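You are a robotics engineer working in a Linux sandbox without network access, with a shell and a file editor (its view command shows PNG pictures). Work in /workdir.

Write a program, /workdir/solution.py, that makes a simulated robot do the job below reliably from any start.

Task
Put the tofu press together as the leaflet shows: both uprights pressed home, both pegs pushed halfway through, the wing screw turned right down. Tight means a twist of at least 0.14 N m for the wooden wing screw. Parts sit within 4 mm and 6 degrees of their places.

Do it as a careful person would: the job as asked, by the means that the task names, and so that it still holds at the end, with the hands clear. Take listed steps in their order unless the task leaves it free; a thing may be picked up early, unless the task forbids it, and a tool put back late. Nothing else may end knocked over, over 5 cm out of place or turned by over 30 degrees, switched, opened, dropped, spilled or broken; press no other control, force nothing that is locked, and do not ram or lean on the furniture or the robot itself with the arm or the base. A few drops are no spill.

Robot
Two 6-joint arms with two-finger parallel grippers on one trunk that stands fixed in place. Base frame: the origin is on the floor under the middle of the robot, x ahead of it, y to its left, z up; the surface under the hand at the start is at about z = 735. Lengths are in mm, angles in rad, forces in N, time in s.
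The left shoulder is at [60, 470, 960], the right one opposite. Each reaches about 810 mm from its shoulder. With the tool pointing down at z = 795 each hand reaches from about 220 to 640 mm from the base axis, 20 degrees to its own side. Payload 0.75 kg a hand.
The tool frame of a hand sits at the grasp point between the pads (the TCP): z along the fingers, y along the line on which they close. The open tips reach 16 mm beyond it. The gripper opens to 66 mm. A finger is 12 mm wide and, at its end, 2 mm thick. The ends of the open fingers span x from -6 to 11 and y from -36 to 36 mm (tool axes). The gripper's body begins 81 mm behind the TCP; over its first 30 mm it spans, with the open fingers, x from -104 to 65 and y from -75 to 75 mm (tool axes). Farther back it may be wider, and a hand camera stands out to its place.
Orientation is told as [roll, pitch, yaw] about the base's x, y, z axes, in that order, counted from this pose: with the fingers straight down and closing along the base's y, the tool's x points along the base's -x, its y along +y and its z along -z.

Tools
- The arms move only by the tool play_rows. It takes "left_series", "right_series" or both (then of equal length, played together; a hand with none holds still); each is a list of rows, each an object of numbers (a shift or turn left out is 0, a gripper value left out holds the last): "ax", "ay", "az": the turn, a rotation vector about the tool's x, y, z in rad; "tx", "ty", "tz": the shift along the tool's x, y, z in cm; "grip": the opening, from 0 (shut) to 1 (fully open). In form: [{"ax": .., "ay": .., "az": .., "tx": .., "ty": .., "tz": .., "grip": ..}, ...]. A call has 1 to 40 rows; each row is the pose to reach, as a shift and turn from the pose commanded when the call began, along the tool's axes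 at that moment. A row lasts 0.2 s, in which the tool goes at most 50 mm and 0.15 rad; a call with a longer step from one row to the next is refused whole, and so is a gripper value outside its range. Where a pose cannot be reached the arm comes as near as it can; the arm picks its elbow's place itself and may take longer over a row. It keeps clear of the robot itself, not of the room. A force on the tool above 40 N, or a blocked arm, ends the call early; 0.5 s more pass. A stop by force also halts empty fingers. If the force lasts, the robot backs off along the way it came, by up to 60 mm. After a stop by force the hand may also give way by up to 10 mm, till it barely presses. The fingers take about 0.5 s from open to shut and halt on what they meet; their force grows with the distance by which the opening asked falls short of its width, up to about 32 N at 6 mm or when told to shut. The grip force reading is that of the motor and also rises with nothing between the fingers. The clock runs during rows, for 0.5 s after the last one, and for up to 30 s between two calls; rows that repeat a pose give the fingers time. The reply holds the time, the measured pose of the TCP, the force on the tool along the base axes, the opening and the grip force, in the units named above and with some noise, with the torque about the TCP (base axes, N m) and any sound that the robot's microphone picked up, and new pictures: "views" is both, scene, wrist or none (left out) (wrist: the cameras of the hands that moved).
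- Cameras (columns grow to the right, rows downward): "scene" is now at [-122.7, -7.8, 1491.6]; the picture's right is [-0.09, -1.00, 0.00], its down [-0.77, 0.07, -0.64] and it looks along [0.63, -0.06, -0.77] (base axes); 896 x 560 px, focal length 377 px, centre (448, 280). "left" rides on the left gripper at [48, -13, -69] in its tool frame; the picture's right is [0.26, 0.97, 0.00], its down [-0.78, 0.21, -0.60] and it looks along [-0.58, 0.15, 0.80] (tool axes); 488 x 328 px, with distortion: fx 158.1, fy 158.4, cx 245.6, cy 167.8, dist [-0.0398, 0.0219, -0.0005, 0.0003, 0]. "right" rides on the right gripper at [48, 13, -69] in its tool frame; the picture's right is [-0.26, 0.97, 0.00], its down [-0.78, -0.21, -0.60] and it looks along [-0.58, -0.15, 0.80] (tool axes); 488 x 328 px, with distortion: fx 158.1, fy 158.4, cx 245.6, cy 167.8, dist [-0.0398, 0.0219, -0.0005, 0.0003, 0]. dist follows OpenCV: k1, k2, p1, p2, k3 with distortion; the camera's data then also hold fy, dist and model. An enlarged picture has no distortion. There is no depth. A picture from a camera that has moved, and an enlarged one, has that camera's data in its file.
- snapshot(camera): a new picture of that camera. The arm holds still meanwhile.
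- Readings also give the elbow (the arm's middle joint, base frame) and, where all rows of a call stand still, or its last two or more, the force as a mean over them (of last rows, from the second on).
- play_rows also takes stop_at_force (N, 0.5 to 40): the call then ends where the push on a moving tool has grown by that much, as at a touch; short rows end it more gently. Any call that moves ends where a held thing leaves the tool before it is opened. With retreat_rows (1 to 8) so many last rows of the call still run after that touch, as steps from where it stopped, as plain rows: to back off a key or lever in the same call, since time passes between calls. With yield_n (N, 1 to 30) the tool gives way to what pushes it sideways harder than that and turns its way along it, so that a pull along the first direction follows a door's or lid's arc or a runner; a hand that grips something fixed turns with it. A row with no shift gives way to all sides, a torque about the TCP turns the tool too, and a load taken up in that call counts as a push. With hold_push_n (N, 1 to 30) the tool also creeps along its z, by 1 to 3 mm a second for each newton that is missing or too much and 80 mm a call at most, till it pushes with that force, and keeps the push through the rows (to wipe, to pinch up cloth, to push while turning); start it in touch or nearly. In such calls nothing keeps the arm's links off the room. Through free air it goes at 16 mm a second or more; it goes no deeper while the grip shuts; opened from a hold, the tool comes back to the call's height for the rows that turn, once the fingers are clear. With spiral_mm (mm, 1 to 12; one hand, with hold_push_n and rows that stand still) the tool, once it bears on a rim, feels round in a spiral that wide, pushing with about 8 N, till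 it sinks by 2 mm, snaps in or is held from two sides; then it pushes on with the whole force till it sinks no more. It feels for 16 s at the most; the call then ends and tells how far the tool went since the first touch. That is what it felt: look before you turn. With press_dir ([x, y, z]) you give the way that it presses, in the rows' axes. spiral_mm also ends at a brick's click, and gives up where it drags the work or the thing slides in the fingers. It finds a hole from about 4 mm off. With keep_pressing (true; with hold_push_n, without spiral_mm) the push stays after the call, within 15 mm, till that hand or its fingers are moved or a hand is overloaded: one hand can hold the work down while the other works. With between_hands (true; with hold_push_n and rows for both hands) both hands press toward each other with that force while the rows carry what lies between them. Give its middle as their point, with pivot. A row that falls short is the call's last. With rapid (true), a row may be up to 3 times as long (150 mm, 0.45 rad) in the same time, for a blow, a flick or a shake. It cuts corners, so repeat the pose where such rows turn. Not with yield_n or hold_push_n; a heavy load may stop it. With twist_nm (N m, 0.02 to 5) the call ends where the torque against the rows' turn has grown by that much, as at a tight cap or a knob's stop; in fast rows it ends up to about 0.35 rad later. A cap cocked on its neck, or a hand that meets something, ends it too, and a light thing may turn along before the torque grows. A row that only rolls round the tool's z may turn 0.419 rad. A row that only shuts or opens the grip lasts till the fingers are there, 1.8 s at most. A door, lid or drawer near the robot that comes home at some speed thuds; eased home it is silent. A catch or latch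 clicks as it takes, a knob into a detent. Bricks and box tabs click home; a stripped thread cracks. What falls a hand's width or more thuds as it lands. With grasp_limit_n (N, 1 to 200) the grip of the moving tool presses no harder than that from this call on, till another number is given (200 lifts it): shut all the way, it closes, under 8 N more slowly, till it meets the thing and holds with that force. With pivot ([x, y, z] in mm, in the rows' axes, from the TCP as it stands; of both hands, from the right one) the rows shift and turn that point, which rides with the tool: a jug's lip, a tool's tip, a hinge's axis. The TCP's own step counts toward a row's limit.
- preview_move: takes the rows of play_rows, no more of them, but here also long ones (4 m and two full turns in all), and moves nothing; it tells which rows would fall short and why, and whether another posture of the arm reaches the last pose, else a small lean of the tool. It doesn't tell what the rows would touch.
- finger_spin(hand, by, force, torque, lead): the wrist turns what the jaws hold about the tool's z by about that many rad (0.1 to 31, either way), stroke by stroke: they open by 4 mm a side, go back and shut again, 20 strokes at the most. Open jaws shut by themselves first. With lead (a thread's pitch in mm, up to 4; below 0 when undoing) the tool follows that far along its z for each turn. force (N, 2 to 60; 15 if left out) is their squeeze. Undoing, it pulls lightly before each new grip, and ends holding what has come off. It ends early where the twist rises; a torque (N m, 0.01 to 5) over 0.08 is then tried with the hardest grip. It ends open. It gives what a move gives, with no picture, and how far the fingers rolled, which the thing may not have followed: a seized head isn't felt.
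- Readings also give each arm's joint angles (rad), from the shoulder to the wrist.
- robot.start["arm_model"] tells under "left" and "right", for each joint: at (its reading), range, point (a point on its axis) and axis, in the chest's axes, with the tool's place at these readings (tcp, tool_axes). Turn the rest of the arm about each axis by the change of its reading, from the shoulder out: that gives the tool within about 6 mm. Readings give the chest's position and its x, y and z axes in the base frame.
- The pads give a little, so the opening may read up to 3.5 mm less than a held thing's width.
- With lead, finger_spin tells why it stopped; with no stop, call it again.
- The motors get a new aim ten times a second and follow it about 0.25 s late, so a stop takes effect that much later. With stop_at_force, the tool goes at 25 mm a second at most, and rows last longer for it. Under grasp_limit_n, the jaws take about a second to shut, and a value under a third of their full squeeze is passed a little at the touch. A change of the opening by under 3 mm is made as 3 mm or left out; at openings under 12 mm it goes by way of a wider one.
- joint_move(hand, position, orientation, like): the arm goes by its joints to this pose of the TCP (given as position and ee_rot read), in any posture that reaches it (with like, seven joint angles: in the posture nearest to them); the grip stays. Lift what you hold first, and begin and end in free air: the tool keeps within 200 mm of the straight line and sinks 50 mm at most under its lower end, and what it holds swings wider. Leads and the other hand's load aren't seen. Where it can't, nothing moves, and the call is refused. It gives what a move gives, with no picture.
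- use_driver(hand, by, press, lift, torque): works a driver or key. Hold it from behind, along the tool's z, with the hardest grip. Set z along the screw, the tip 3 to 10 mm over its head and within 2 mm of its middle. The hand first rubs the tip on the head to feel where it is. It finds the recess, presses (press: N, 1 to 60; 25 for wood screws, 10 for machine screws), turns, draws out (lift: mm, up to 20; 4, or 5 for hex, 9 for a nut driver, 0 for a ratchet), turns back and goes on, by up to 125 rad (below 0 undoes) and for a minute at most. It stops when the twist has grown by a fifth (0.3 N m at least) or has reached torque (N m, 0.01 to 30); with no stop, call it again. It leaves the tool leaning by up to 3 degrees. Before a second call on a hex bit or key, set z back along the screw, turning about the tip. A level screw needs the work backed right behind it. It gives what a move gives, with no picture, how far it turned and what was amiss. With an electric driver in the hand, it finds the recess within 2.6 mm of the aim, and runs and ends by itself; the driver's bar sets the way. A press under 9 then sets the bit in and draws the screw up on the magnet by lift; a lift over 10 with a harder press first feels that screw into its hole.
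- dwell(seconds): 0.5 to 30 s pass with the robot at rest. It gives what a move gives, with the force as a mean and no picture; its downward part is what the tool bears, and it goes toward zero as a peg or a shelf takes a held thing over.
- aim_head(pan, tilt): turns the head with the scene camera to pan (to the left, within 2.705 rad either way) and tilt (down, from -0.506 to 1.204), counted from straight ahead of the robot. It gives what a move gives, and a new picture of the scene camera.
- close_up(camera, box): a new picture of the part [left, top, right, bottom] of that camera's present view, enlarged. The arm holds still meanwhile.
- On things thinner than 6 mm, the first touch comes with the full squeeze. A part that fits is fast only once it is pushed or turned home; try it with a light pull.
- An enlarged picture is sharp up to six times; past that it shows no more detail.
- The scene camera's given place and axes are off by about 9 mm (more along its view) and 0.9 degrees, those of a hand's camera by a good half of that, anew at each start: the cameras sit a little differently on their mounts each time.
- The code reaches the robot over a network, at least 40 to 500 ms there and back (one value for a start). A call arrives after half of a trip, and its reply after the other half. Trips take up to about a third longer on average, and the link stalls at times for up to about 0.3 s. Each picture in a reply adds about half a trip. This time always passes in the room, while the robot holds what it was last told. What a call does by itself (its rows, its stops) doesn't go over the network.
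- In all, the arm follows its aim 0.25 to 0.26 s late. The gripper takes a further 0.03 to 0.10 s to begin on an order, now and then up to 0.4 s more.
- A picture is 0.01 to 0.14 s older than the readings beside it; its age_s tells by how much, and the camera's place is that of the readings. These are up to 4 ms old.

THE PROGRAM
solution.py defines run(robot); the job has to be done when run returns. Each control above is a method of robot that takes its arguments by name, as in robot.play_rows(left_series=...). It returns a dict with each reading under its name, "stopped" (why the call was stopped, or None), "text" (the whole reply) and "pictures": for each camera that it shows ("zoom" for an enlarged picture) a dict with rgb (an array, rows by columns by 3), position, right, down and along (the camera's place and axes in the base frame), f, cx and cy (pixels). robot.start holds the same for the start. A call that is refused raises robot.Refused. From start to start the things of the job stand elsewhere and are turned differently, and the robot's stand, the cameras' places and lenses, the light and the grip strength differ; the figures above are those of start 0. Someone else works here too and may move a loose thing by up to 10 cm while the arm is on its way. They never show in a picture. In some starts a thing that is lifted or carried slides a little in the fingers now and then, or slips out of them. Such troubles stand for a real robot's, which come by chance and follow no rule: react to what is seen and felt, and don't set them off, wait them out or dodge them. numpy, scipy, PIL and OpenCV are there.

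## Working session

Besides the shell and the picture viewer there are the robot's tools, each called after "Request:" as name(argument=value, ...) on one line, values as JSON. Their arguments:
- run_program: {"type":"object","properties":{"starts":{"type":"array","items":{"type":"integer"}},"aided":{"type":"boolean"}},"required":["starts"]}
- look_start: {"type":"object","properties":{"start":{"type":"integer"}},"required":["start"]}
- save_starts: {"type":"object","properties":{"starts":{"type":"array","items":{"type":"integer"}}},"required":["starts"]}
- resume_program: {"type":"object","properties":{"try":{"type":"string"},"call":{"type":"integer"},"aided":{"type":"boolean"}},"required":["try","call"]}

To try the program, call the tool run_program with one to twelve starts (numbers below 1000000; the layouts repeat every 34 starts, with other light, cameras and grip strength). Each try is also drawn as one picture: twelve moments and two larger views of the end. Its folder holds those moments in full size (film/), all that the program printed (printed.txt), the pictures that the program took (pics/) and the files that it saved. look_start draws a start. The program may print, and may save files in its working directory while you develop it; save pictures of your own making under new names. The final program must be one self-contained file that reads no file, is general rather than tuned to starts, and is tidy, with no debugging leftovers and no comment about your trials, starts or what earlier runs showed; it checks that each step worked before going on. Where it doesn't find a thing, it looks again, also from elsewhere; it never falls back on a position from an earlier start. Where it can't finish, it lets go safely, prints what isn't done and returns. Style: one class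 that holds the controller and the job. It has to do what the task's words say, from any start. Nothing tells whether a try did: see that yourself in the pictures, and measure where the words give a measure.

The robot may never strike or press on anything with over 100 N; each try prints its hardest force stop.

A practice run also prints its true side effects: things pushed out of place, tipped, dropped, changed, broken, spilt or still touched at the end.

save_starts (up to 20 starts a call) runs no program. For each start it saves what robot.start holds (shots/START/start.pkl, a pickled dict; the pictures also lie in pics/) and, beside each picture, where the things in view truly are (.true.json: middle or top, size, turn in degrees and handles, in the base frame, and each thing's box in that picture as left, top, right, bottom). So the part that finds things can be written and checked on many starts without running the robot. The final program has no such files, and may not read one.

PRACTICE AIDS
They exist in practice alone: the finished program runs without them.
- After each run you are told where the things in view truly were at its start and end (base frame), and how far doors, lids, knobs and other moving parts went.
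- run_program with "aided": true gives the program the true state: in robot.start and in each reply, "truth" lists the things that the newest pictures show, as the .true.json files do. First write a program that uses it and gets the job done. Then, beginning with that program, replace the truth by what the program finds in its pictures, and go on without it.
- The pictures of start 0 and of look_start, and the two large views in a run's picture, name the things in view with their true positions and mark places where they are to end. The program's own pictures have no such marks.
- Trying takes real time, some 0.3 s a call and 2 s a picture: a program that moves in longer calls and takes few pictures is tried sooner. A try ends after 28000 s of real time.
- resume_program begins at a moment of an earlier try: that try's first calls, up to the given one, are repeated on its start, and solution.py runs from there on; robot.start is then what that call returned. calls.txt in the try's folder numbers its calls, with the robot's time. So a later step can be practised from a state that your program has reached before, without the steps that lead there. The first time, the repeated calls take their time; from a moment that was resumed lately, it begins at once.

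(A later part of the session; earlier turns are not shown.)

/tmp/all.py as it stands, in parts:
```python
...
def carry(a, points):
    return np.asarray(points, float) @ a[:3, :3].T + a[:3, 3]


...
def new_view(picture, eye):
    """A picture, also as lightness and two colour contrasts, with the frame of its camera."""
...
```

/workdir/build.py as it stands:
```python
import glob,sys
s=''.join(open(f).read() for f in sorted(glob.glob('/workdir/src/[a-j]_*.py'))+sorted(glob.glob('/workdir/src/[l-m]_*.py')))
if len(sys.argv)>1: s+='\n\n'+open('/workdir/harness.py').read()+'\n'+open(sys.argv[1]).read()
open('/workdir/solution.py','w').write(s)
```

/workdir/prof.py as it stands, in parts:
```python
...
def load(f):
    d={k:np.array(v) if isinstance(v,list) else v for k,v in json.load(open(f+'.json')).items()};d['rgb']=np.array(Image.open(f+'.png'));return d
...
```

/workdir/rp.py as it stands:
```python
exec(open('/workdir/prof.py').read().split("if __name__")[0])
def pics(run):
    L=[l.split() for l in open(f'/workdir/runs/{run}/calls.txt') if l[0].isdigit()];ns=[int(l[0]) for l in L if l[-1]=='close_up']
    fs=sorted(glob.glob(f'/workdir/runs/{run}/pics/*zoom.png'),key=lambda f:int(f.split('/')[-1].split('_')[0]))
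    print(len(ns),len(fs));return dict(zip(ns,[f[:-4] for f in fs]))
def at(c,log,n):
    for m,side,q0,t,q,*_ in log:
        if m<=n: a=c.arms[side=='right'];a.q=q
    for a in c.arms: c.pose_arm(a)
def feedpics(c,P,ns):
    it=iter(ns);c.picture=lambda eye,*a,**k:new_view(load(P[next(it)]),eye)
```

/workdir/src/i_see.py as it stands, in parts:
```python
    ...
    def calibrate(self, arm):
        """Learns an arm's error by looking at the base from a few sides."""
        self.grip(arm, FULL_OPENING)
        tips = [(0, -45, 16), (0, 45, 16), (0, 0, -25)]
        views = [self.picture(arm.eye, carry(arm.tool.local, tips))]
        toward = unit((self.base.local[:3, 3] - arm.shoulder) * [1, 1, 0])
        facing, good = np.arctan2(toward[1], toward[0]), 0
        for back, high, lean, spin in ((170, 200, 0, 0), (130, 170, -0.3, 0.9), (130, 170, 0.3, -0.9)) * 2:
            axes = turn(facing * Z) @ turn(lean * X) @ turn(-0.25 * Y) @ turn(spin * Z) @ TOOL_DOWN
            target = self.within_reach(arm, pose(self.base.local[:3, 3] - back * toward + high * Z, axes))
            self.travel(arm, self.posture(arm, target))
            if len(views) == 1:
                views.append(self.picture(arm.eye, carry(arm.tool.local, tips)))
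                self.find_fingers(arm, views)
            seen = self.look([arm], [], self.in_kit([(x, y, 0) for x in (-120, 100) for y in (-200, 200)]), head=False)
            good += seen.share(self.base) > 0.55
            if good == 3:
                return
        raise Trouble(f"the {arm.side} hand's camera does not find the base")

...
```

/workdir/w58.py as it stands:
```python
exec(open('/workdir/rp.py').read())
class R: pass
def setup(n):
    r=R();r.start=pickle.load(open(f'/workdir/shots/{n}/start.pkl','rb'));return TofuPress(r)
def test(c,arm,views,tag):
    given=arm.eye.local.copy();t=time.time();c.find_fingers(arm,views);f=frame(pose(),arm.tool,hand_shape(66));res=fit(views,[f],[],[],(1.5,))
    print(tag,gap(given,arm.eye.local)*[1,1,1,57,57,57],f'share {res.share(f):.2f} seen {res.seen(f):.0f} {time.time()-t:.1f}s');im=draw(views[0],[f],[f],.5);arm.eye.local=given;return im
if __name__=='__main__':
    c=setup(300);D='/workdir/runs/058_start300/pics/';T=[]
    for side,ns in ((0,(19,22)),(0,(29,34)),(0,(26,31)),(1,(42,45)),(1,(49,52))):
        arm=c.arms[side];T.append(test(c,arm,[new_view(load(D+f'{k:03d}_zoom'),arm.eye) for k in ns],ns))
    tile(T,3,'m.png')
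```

View /workdir/m.png

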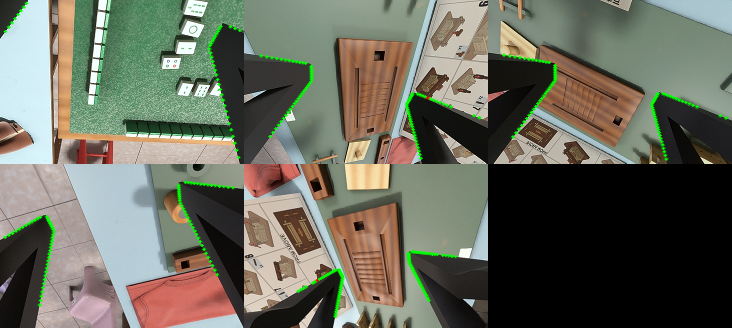

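```bash
cd /workdir; python3 - <<'E'
from ed import *
s=open('src/i_see.py').read()
assert s.count('carry(arm.tool.local, tips))')==2
open('src/i_see.py','w').write(s.replace('carry(arm.tool.local, tips))','carry(arm.tool.local, tips), 22)'))
E
cat > w59.py <<'E'
exec(open('/workdir/w58.py').read().split('if __name__')[0])
for n in map(int,sys.argv[1:]):
    c=setup(n);D=glob.glob(f'/workdir/runs/05[38]_start{n}')[0]+'/pics/'
    fs=sorted(glob.glob(D+'*zoom.png'),key=lambda f:int(f.split('/')[-1].split('_')[0]))[:40];P=[load(f[:-4]) for f in fs];P=[p for p in P if p['position'][2]<1400]
    r=next(k for k,p in enumerate(P) if p['position'][1]<-450)
    for arm,k in ((c.arms[0],0),(c.arms[1],r)):
        test(c,arm,[new_view(p,arm.eye) for p in P[k:k+2]],(n,arm.side));test(c,arm,[new_view(p,arm.eye) for p in P[k+2:k+4]],(n,'wide'))
E
export OMP_NUM_THREADS=1; python3 w59.py 301 303 > /tmp/a & python3 w59.py 304 294 > /tmp/b; wait; cat /tmp/a /tmp/b; for d in runs/058_* runs/053_* runs/0[12]0_*; do echo $d $(stat -c %y $d/pics/000_scene.png | cut -c12-19) $(stat -c %y $d/printed.txt | cut -c12-19) $(grep -o 'real=[0-9]*' $d/printed.txt | tail -1); done 2>/dev/null; ls runs | cut -c1-3 | uniq -c | awk '$1>4'
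```

```text
(301, 'left') [-2.29  1.42  1.63  0.07 -0.12 -0.11] share 0.99 seen 160 2.4s
(301, 'wide') [-2.3   1.38  1.88  0.08 -0.17 -0.13] share 0.99 seen 190 2.7s
(301, 'right') [-1.18 -0.24  1.87  0.11 -0.12 -0.09] share 0.99 seen 160 2.3s
(301, 'wide') [-1.18 -0.26  2.    0.14 -0.16 -0.13] share 0.98 seen 182 1.9s
(303, 'left') [-2.61 -4.1  -3.94 -0.06  0.    0.3 ] share 0.99 seen 166 2.3s
(303, 'wide') [-2.82 -4.13 -3.74 -0.11  0.05  0.36] share 0.98 seen 193 2.6s
(303, 'right') [ 1.83 -0.97 12.39 -0.07  0.05  0.1 ] share 0.99 seen 134 1.9s
(303, 'wide') [ 1.58 -0.99 12.25 -0.08  0.16  0.1 ] share 0.98 seen 164 2.2s
(304, 'left') [-1.77  0.79 -0.08  0.07  0.1  -0.04] share 0.99 seen 162 1.9s
(304, 'wide') [-2.02  0.84 -0.19  0.08  0.21 -0.01] share 0.98 seen 192 2.1s
(304, 'right') [ 1.06  2.19  0.55 -0.1  -0.05  0.07] share 0.99 seen 164 1.8s
(304, 'wide') [ 0.97  2.21  0.77 -0.05 -0.06  0.05] share 0.98 seen 182 2.0s
(294, 'left') [-6.92 -2.59 -0.63 -0.02 -0.13 -0.07] share 0.99 seen 160 1.8s
(294, 'wide') [-6.92 -2.59 -0.45 -0.03 -0.17 -0.06] share 0.99 seen 193 2.1s
(294, 'right') [ 3.79 -4.29 -1.11 -0.26  0.01  0.21] share 0.99 seen 166 1.9s
(294, 'wide') [ 3.6  -4.25 -1.14 -0.24  0.07  0.24] share 0.99 seen 182 2.3s
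runs/058_start300 00:00:00 06:23:28
runs/058_start301 00:00:00 06:53:26
runs/058_start303 00:00:00 06:47:59
runs/058_start304 00:00:00 06:48:01
runs/053_start294 00:00:00 04:52:21
runs/053_start296 00:00:00 04:34:45
runs/053_start297 00:00:00 04:08:39
runs/053_start298 00:00:00 04:35:26
runs/010_start1 00:00:00 09:29:19
runs/020_start18 11:45:18 real=883
     12 025
```

```bash
cd /workdir; for d in runs/025_* runs/024_start18 runs/028_* runs/030_* runs/043_*; do echo $d $(stat -c %y $d/solution.py | cut -c12-19) $(stat -c %y $d/printed.txt | cut -c12-19) $(grep -o 'real=[0-9]*' $d/printed.txt | tail -1) $(wc -l < $d/calls.txt); done; cat > /tmp/t.py <<'E'
exec(open('/workdir/w58.py').read().split('if __name__')[0])
E
python3 build.py; awk 'length>120' solution.py; python3 -c "import solution"; cp solution.py /tmp/sol_059.py; free -m | head -2
```

```text
runs/025_start34 12:29:57 12:30:16 9
runs/025_start35 12:30:28 12:30:49 9
runs/025_start36 12:29:35 12:29:52 9
runs/025_start37 12:30:51 12:31:10 9
runs/025_start38 12:30:53 12:31:10 9
runs/025_start39 12:30:54 12:31:14 9
runs/025_start40 12:28:16 12:28:39 9
runs/025_start41 12:28:26 12:28:53 9
runs/025_start42 12:29:59 12:30:18 9
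runs/025_start43 12:28:04 12:28:34 9
runs/025_start44 12:28:15 12:28:42 9
runs/025_start45 12:29:59 12:30:21 9
runs/024_start18 12:19:39 12:22:11 real=100 919
runs/028_start105 13:22:20 14:17:17 real=3295 859
runs/028_start109 13:22:20 13:44:01 real=1299 350
runs/028_start114 13:22:20 14:47:27 real=5106 1456
runs/028_start117 13:22:16 14:18:44 real=3387 828
runs/030_start106 16:37:34 17:22:16 real=2680 633
runs/030_start109 16:37:40 17:42:17 real=3876 1017
runs/030_start132 16:37:32 17:36:09 real=3516 868
runs/030_start135 16:37:37 17:34:12 real=3395 829
runs/043_start247 00:53:48 01:34:28 real=2439 874
runs/043_start255 00:53:49 01:29:27 real=2137 813
runs/043_start259 00:53:47 01:28:32 real=2084 788
runs/043_start261 00:53:48 01:14:08 real=1219 452
               total        used        free      shared  buff/cache   available
Mem:            3984         422        3288          13         543        3562
```

Request:
run_program(starts=[305,306,307,308])

```text
start 305: the program ran to its end; ended at 1488 s after 877 calls; force stops 0; side effects: none; picture: runs/060_start305/film.png
truly, at the start (base frame, mm): long mould side middle [575.0, 270.0, 780.0], turned -90.0 degrees; short mould side middle [460.0, 270.0, 777.0], turned -90.0 degrees; locking peg middle [335.0, -230.0, 761.0], turned -90.0 degrees; long mould side middle [520.0, 270.0, 780.0], turned -90.0 degrees; short mould side middle [405.0, 270.0, 777.0], turned -90.0 degrees; locking peg middle [335.0, -285.0, 761.0], turned -90.0 degrees; pressing plate middle [458.0, -258.0, 766.0], turned 127.0 degrees; pressure block middle [414.0, -443.0, 775.0], turned -109.0 degrees; press beam middle [583.0, -363.0, 759.0], turned -93.0 degrees; press upright middle [300.0, 306.0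, 760.0], turned 142.0 degrees; press upright middle [331.0, 205.0, 818.0], turned 11.0 degrees; wooden wing screw middle [318.0, -369.0, 762.0], turned 149.0 degrees; tofu press board middle [440.0, -30.0, 753.0], turned -90.0 degrees; tofu press base middle [490.0, -30.0, 759.0], turned -90.0 degrees; tofu press leaflet middle [747.0, -22.0, 868.0], turned -92.0 degrees; tea cloth middle [713.0, 405.0, 754.0], its own corners [[748.0, 460.0, 736.0], [735.0, 341.0, 736.0], [698.0, 419.0, 776.0], [701.0, 518.0, 736.0]], 24% lying open
truly, at the end (base frame, mm): long mould side middle [438.0, -31.0, 798.0], turned -90.0 degrees; short mould side middle [488.0, 33.0, 801.0], turned 0.0 degrees; locking peg middle [490.0, 75.0, 876.0], turned 90.0 degrees; long mould side middle [539.0, -32.0, 798.0], turned -90.0 degrees; short mould side middle [488.0, -97.0, 801.0], turned 180.0 degrees; locking peg middle [488.0, -140.0, 876.0], turned -90.0 degrees; pressing plate middle [490.0, -31.0, 790.0], turned -90.0 degrees; pressure block middle [491.0, -32.0, 809.0], turned -15.0 degrees; press beam middle [488.0, -33.0, 859.0], turned -90.0 degrees; press upright middle [488.0, -140.0, 824.0], turned 90.0 degrees; press upright middle [489.0, 76.0, 824.0], turned 90.0 degrees; wooden wing screw middle [488.0, -33.0, 873.0], turned 105.0 degrees; five-dot tile middle [289.0, 660.0, 740.0], turned 0.0 degrees; one-bamboo tile middle [319.0, 660.0, 740.0], turned 0.0 degrees; six-dot tile middle [258.0, 660.0, 740.0], turned -1.0 degrees; four-dot tile middle [350.0, 660.0, 740.0], turned -1.0 degrees
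The tofu press is put together.

start 306: the program ran to its end; ended at 1558 s after 917 calls; force stops 0; side effects: none; picture: runs/060_start306/film.png
truly, at the start (base frame, mm): long mould side middle [625.0, 220.0, 780.0], turned -90.0 degrees; short mould side middle [510.0, 220.0, 777.0], turned -90.0 degrees; locking peg middle [385.0, -280.0, 761.0], turned -90.0 degrees; long mould side middle [570.0, 220.0, 780.0], turned -90.0 degrees; short mould side middle [455.0, 220.0, 777.0], turned -90.0 degrees; locking peg middle [385.0, -335.0, 761.0], turned -90.0 degrees; pressing plate middle [362.0, -115.0, 766.0], turned -117.0 degrees; pressure block middle [472.0, -423.0, 775.0], turned 100.0 degrees; press beam middle [618.0, -385.0, 759.0], turned -90.0 degrees; press upright middle [398.0, 259.0, 818.0], turned -83.0 degrees; press upright middle [297.0, 164.0, 753.0], turned -180.0 degrees; wooden wing screw middle [442.0, -488.0, 762.0], turned -122.0 degrees; tofu press board middle [490.0, -80.0, 753.0], turned -90.0 degrees; tofu press base middle [540.0, -80.0, 759.0], turned -90.0 degrees
truly, at the end (base frame, mm): long mould side middle [495.0, -82.0, 798.0], turned -92.0 degrees; short mould side middle [548.0, -20.0, 801.0], turned -2.0 degrees; locking peg middle [551.0, 23.0, 876.0], turned 88.0 degrees; long mould side middle [596.0, -86.0, 798.0], turned -92.0 degrees; short mould side middle [543.0, -149.0, 801.0], turned 178.0 degrees; locking peg middle [542.0, -192.0, 876.0], turned -93.0 degrees; pressing plate middle [546.0, -85.0, 790.0], turned -92.0 degrees; pressure block middle [545.0, -86.0, 809.0], turned 172.0 degrees; press beam middle [546.0, -84.0, 859.0], turned -93.0 degrees; press upright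 middle [550.0, 23.0, 824.0], turned -92.0 degrees; press upright middle [542.0, -193.0, 824.0], turned -92.0 degrees; wooden wing screw middle [546.0, -84.0, 873.0], turned 98.0 degrees; six-dot tile middle [308.0, 610.0, 740.0], turned -1.0 degrees; seven-dot tile middle [278.0, 610.0, 740.0], turned 0.0 degrees; five-dot tile middle [339.0, 610.0, 740.0], turned 0.0 degrees; nine-dot tile middle [248.0, 610.0, 740.0], turned 0.0 degrees
The tofu press is put together.

start 307: the program ran to its end; ended at 1595 s after 845 calls; force stops 0; side effects: none; picture: runs/060_start307/film.png
truly, at the start (base frame, mm): long mould side middle [625.0, 320.0, 780.0], turned -90.0 degrees; short mould side middle [510.0, 320.0, 777.0], turned -90.0 degrees; locking peg middle [385.0, -180.0, 761.0], turned -90.0 degrees; long mould side middle [570.0, 320.0, 780.0], turned -90.0 degrees; short mould side middle [455.0, 320.0, 777.0], turned -90.0 degrees; locking peg middle [385.0, -235.0, 761.0], turned -90.0 degrees; pressing plate middle [505.0, -225.0, 766.0], turned -90.0 degrees; pressure block middle [353.0, -425.0, 775.0], turned 56.0 degrees; press beam middle [618.0, -285.0, 759.0], turned -90.0 degrees; press upright middle [413.0, 408.0, 760.0], turned 80.0 degrees; press upright middle [322.0, 255.0, 760.0], turned -176.0 degrees; wooden wing screw middle [500.0, -353.0, 762.0], turned 33.0 degrees; tofu press board middle [490.0, 20.0, 753.0], turned -90.0 degrees; tofu press base middle [540.0, 20.0, 759.0], turned -90.0 degrees
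truly, at the end (base frame, mm): long mould side middle [488.0, 23.0, 798.0], turned -92.0 degrees; short mould side middle [537.0, -43.0, 801.0], turned 179.0 degrees; locking peg middle [540.0, 130.0, 876.0], turned 90.0 degrees; long mould side middle [588.0, 21.0, 798.0], turned -92.0 degrees; short mould side middle [540.0, 86.0, 801.0], turned -1.0 degrees; locking peg middle [535.0, -86.0, 876.0], turned 91.0 degrees; pressing plate middle [537.0, 22.0, 790.0], turned -91.0 degrees; pressure block middle [537.0, 22.0, 809.0], turned -10.0 degrees; press beam middle [538.0, 22.0, 859.0], turned -92.0 degrees; press upright middle [535.0, -86.0, 824.0], turned 88.0 degrees; press upright middle [541.0, 130.0, 824.0], turned 88.0 degrees; wooden wing screw middle [538.0, 22.0, 873.0], turned 103.0 degrees; six-dot tile middle [308.0, 710.0, 740.0], turned -1.0 degrees; seven-dot tile middle [278.0, 710.0, 740.0], turned 0.0 degrees; five-dot tile middle [339.0, 710.0, 740.0], turned 0.0 degrees; nine-dot tile middle [248.0, 710.0, 740.0], turned 0.0 degrees
The tofu press is put together.

start 308: the program ran to its end; ended at 1472 s after 791 calls; force stops 0; side effects: none; picture: runs/060_start308/film.png
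truly, at the start (base frame, mm): long mould side middle [575.0, 270.0, 780.0], turned -90.0 degrees; short mould side middle [460.0, 270.0, 777.0], turned -90.0 degrees; locking peg middle [335.0, -230.0, 761.0], turned -90.0 degrees; long mould side middle [520.0, 270.0, 780.0], turned -90.0 degrees; short mould side middle [405.0, 270.0, 777.0], turned -90.0 degrees; locking peg middle [335.0, -285.0, 761.0], turned -90.0 degrees; pressing plate middle [321.0, -34.0, 766.0], turned -66.0 degrees; pressure block middle [369.0, -476.0, 775.0], turned 137.0 degrees; press beam middle [568.0, -335.0, 759.0], turned -90.0 degrees; press upright middle [280.0, 365.0, 760.0], turned 159.0 degrees; press upright middle [305.0, 279.0, 760.0], turned 9.0 degrees; wooden wing screw middle [350.0, -367.0, 762.0], turned 98.0 degrees; tofu press board middle [440.0, -30.0, 753.0], turned -90.0 degrees; tofu press base middle [490.0, -30.0, 759.0], turned -90.0 degrees; tea cloth middle [713.0, 405.0, 754.0], its own corners [[748.0, 460.0, 736.0], [735.0, 341.0, 736.0], [699.0, 419.0, 776.0], [701.0, 517.0, 736.0]], 24% lying open; nine-bamboo tile middle [442.0, 660.0, 740.0], turned 0.0 degrees
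truly, at the end (base frame, mm): long mould side middle [440.0, -30.0, 798.0], turned -90.0 degrees; short mould side middle [491.0, -95.0, 801.0], turned 180.0 degrees; locking peg middle [492.0, 78.0, 876.0], turned 177.0 degrees; long mould side middle [541.0, -30.0, 798.0], turned -90.0 degrees; short mould side middle [491.0, 35.0, 801.0], turned 0.0 degrees; locking peg middle [492.0, -137.0, 876.0], turned -90.0 degrees; pressing plate middle [493.0, -29.0, 790.0], turned -90.0 degrees; pressure block middle [494.0, -29.0, 809.0], turned 52.0 degrees; press beam middle [491.0, -30.0, 859.0], turned -90.0 degrees; press upright middle [491.0, -137.0, 824.0], turned 90.0 degrees; press upright middle [491.0, 79.0, 824.0], turned 90.0 degrees; wooden wing screw middle [491.0, -30.0, 873.0], turned 105.0 degrees; five-dot tile middle [289.0, 660.0, 740.0], turned 0.0 degrees; one-bamboo tile middle [320.0, 660.0, 740.0], turned 0.0 degrees; six-dot tile middle [258.0, 660.0, 740.0], turned -1.0 degrees; four-dot tile middle [350.0, 660.0, 740.0], turned -1.0 degrees
block: the block is not clearly seen in its place
The tofu press is put together.
```

```bash
cd /workdir; cmp solution.py /tmp/sol_059.py && echo same
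```

```text
same
```

Request:
run_program(starts=[309])

```text
start 309: the program ran to its end; ended at 1635 s after 889 calls; force stops 0; side effects: none; picture: runs/061_start309/film.png
truly, at the start (base frame, mm): long mould side middle [625.0, 220.0, 780.0], turned -90.0 degrees; short mould side middle [510.0, 220.0, 777.0], turned -90.0 degrees; locking peg middle [385.0, -280.0, 761.0], turned -90.0 degrees; long mould side middle [570.0, 220.0, 780.0], turned -90.0 degrees; short mould side middle [455.0, 220.0, 777.0], turned -90.0 degrees; locking peg middle [385.0, -335.0, 761.0], turned -90.0 degrees; pressing plate middle [505.0, -325.0, 766.0], turned -90.0 degrees; pressure block middle [468.0, -587.0, 757.0], turned -178.0 degrees; press beam middle [618.0, -385.0, 759.0], turned -90.0 degrees; press upright middle [294.0, 339.0, 751.0], turned 180.0 degrees; press upright middle [340.0, 231.0, 760.0], turned 118.0 degrees; wooden wing screw middle [344.0, -427.0, 762.0], turned 78.0 degrees; tofu press board middle [490.0, -80.0, 753.0], turned -90.0 degrees; tofu press base middle [540.0, -80.0, 759.0], turned -90.0 degrees; four-dot tile middle [400.0, 610.0, 740.0], turned -1.0 degrees; four-bamboo tile middle [431.0, 610.0, 740.0], turned -1.0 degrees
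truly, at the end (base frame, mm): long mould side middle [491.0, -81.0, 798.0], turned -90.0 degrees; short mould side middle [541.0, -146.0, 801.0], turned -180.0 degrees; locking peg middle [540.0, 27.0, 876.0], turned 90.0 degrees; long mould side middle [592.0, -80.0, 798.0], turned -90.0 degrees; short mould side middle [542.0, -15.0, 801.0], turned 1.0 degrees; locking peg middle [540.0, -188.0, 876.0], turned -89.0 degrees; pressing plate middle [544.0, -81.0, 790.0], turned -90.0 degrees; pressure block middle [544.0, -81.0, 809.0], turned -161.0 degrees; press beam middle [541.0, -81.0, 859.0], turned -91.0 degrees; press upright middle [542.0, 28.0, 824.0], turned 89.0 degrees; press upright middle [541.0, -188.0, 824.0], turned 89.0 degrees; wooden wing screw middle [541.0, -81.0, 873.0], turned 89.0 degrees; six-dot tile middle [308.0, 610.0, 740.0], turned -1.0 degrees; seven-dot tile middle [278.0, 610.0, 740.0], turned 0.0 degrees; five-dot tile middle [339.0, 610.0, 740.0], turned 0.0 degrees; nine-dot tile middle [248.0, 610.0, 740.0], turned 0.0 degrees
The tofu press is put together.
```

View /workdir/runs/061_start309/film.png

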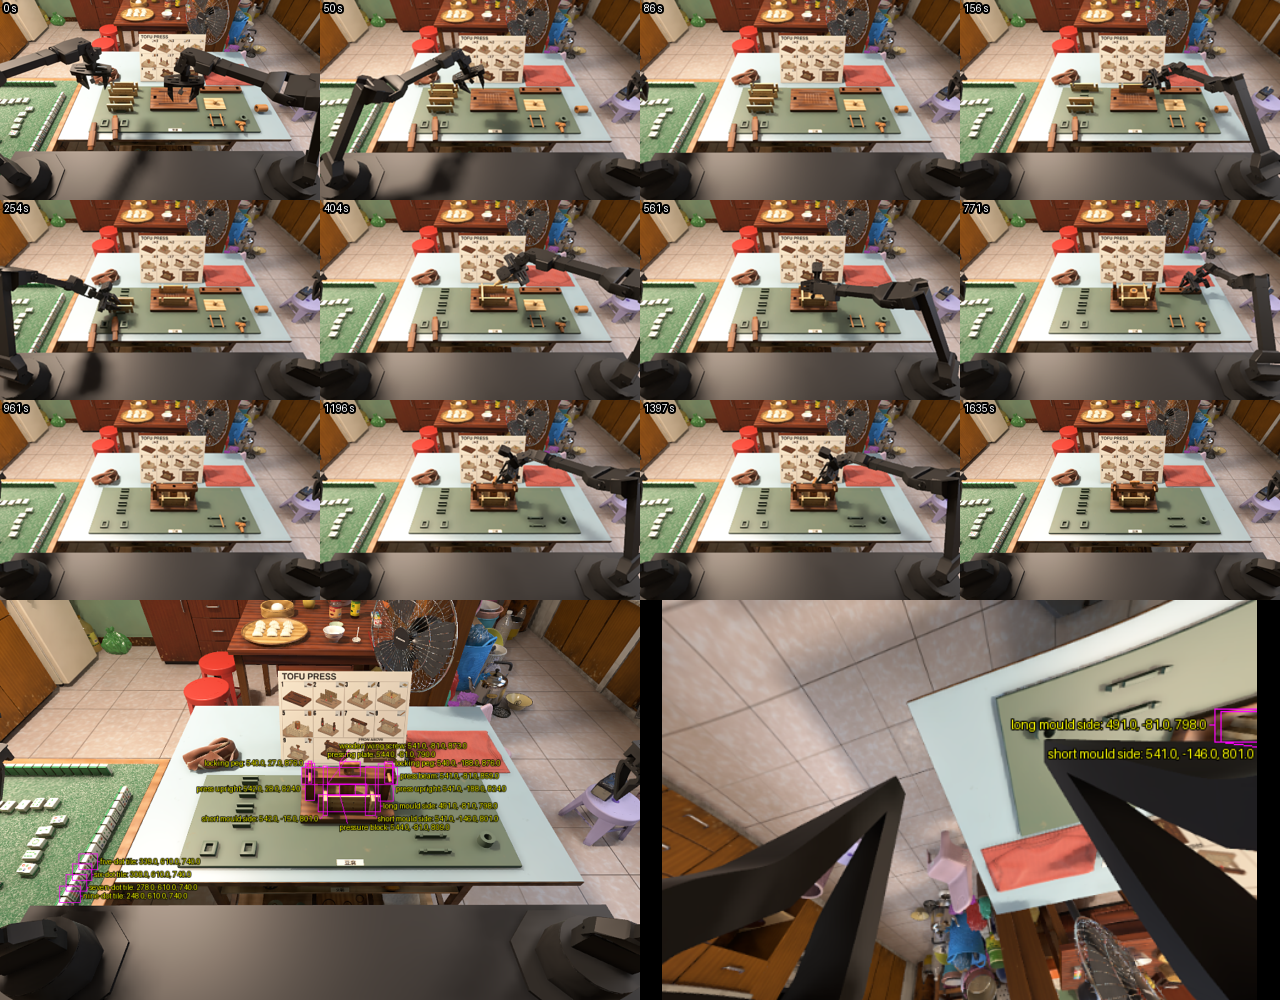

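```bash
cd /workdir; cmp solution.py runs/061_start309/solution.py && echo "same as tried"; grep -n -E "open\(|pickle|truth" solution.py | head
```

```text
same as tried
```

```bash
cd /workdir; cat runs/053_start298/printed.txt
```

```text
The tofu press is put together.
```

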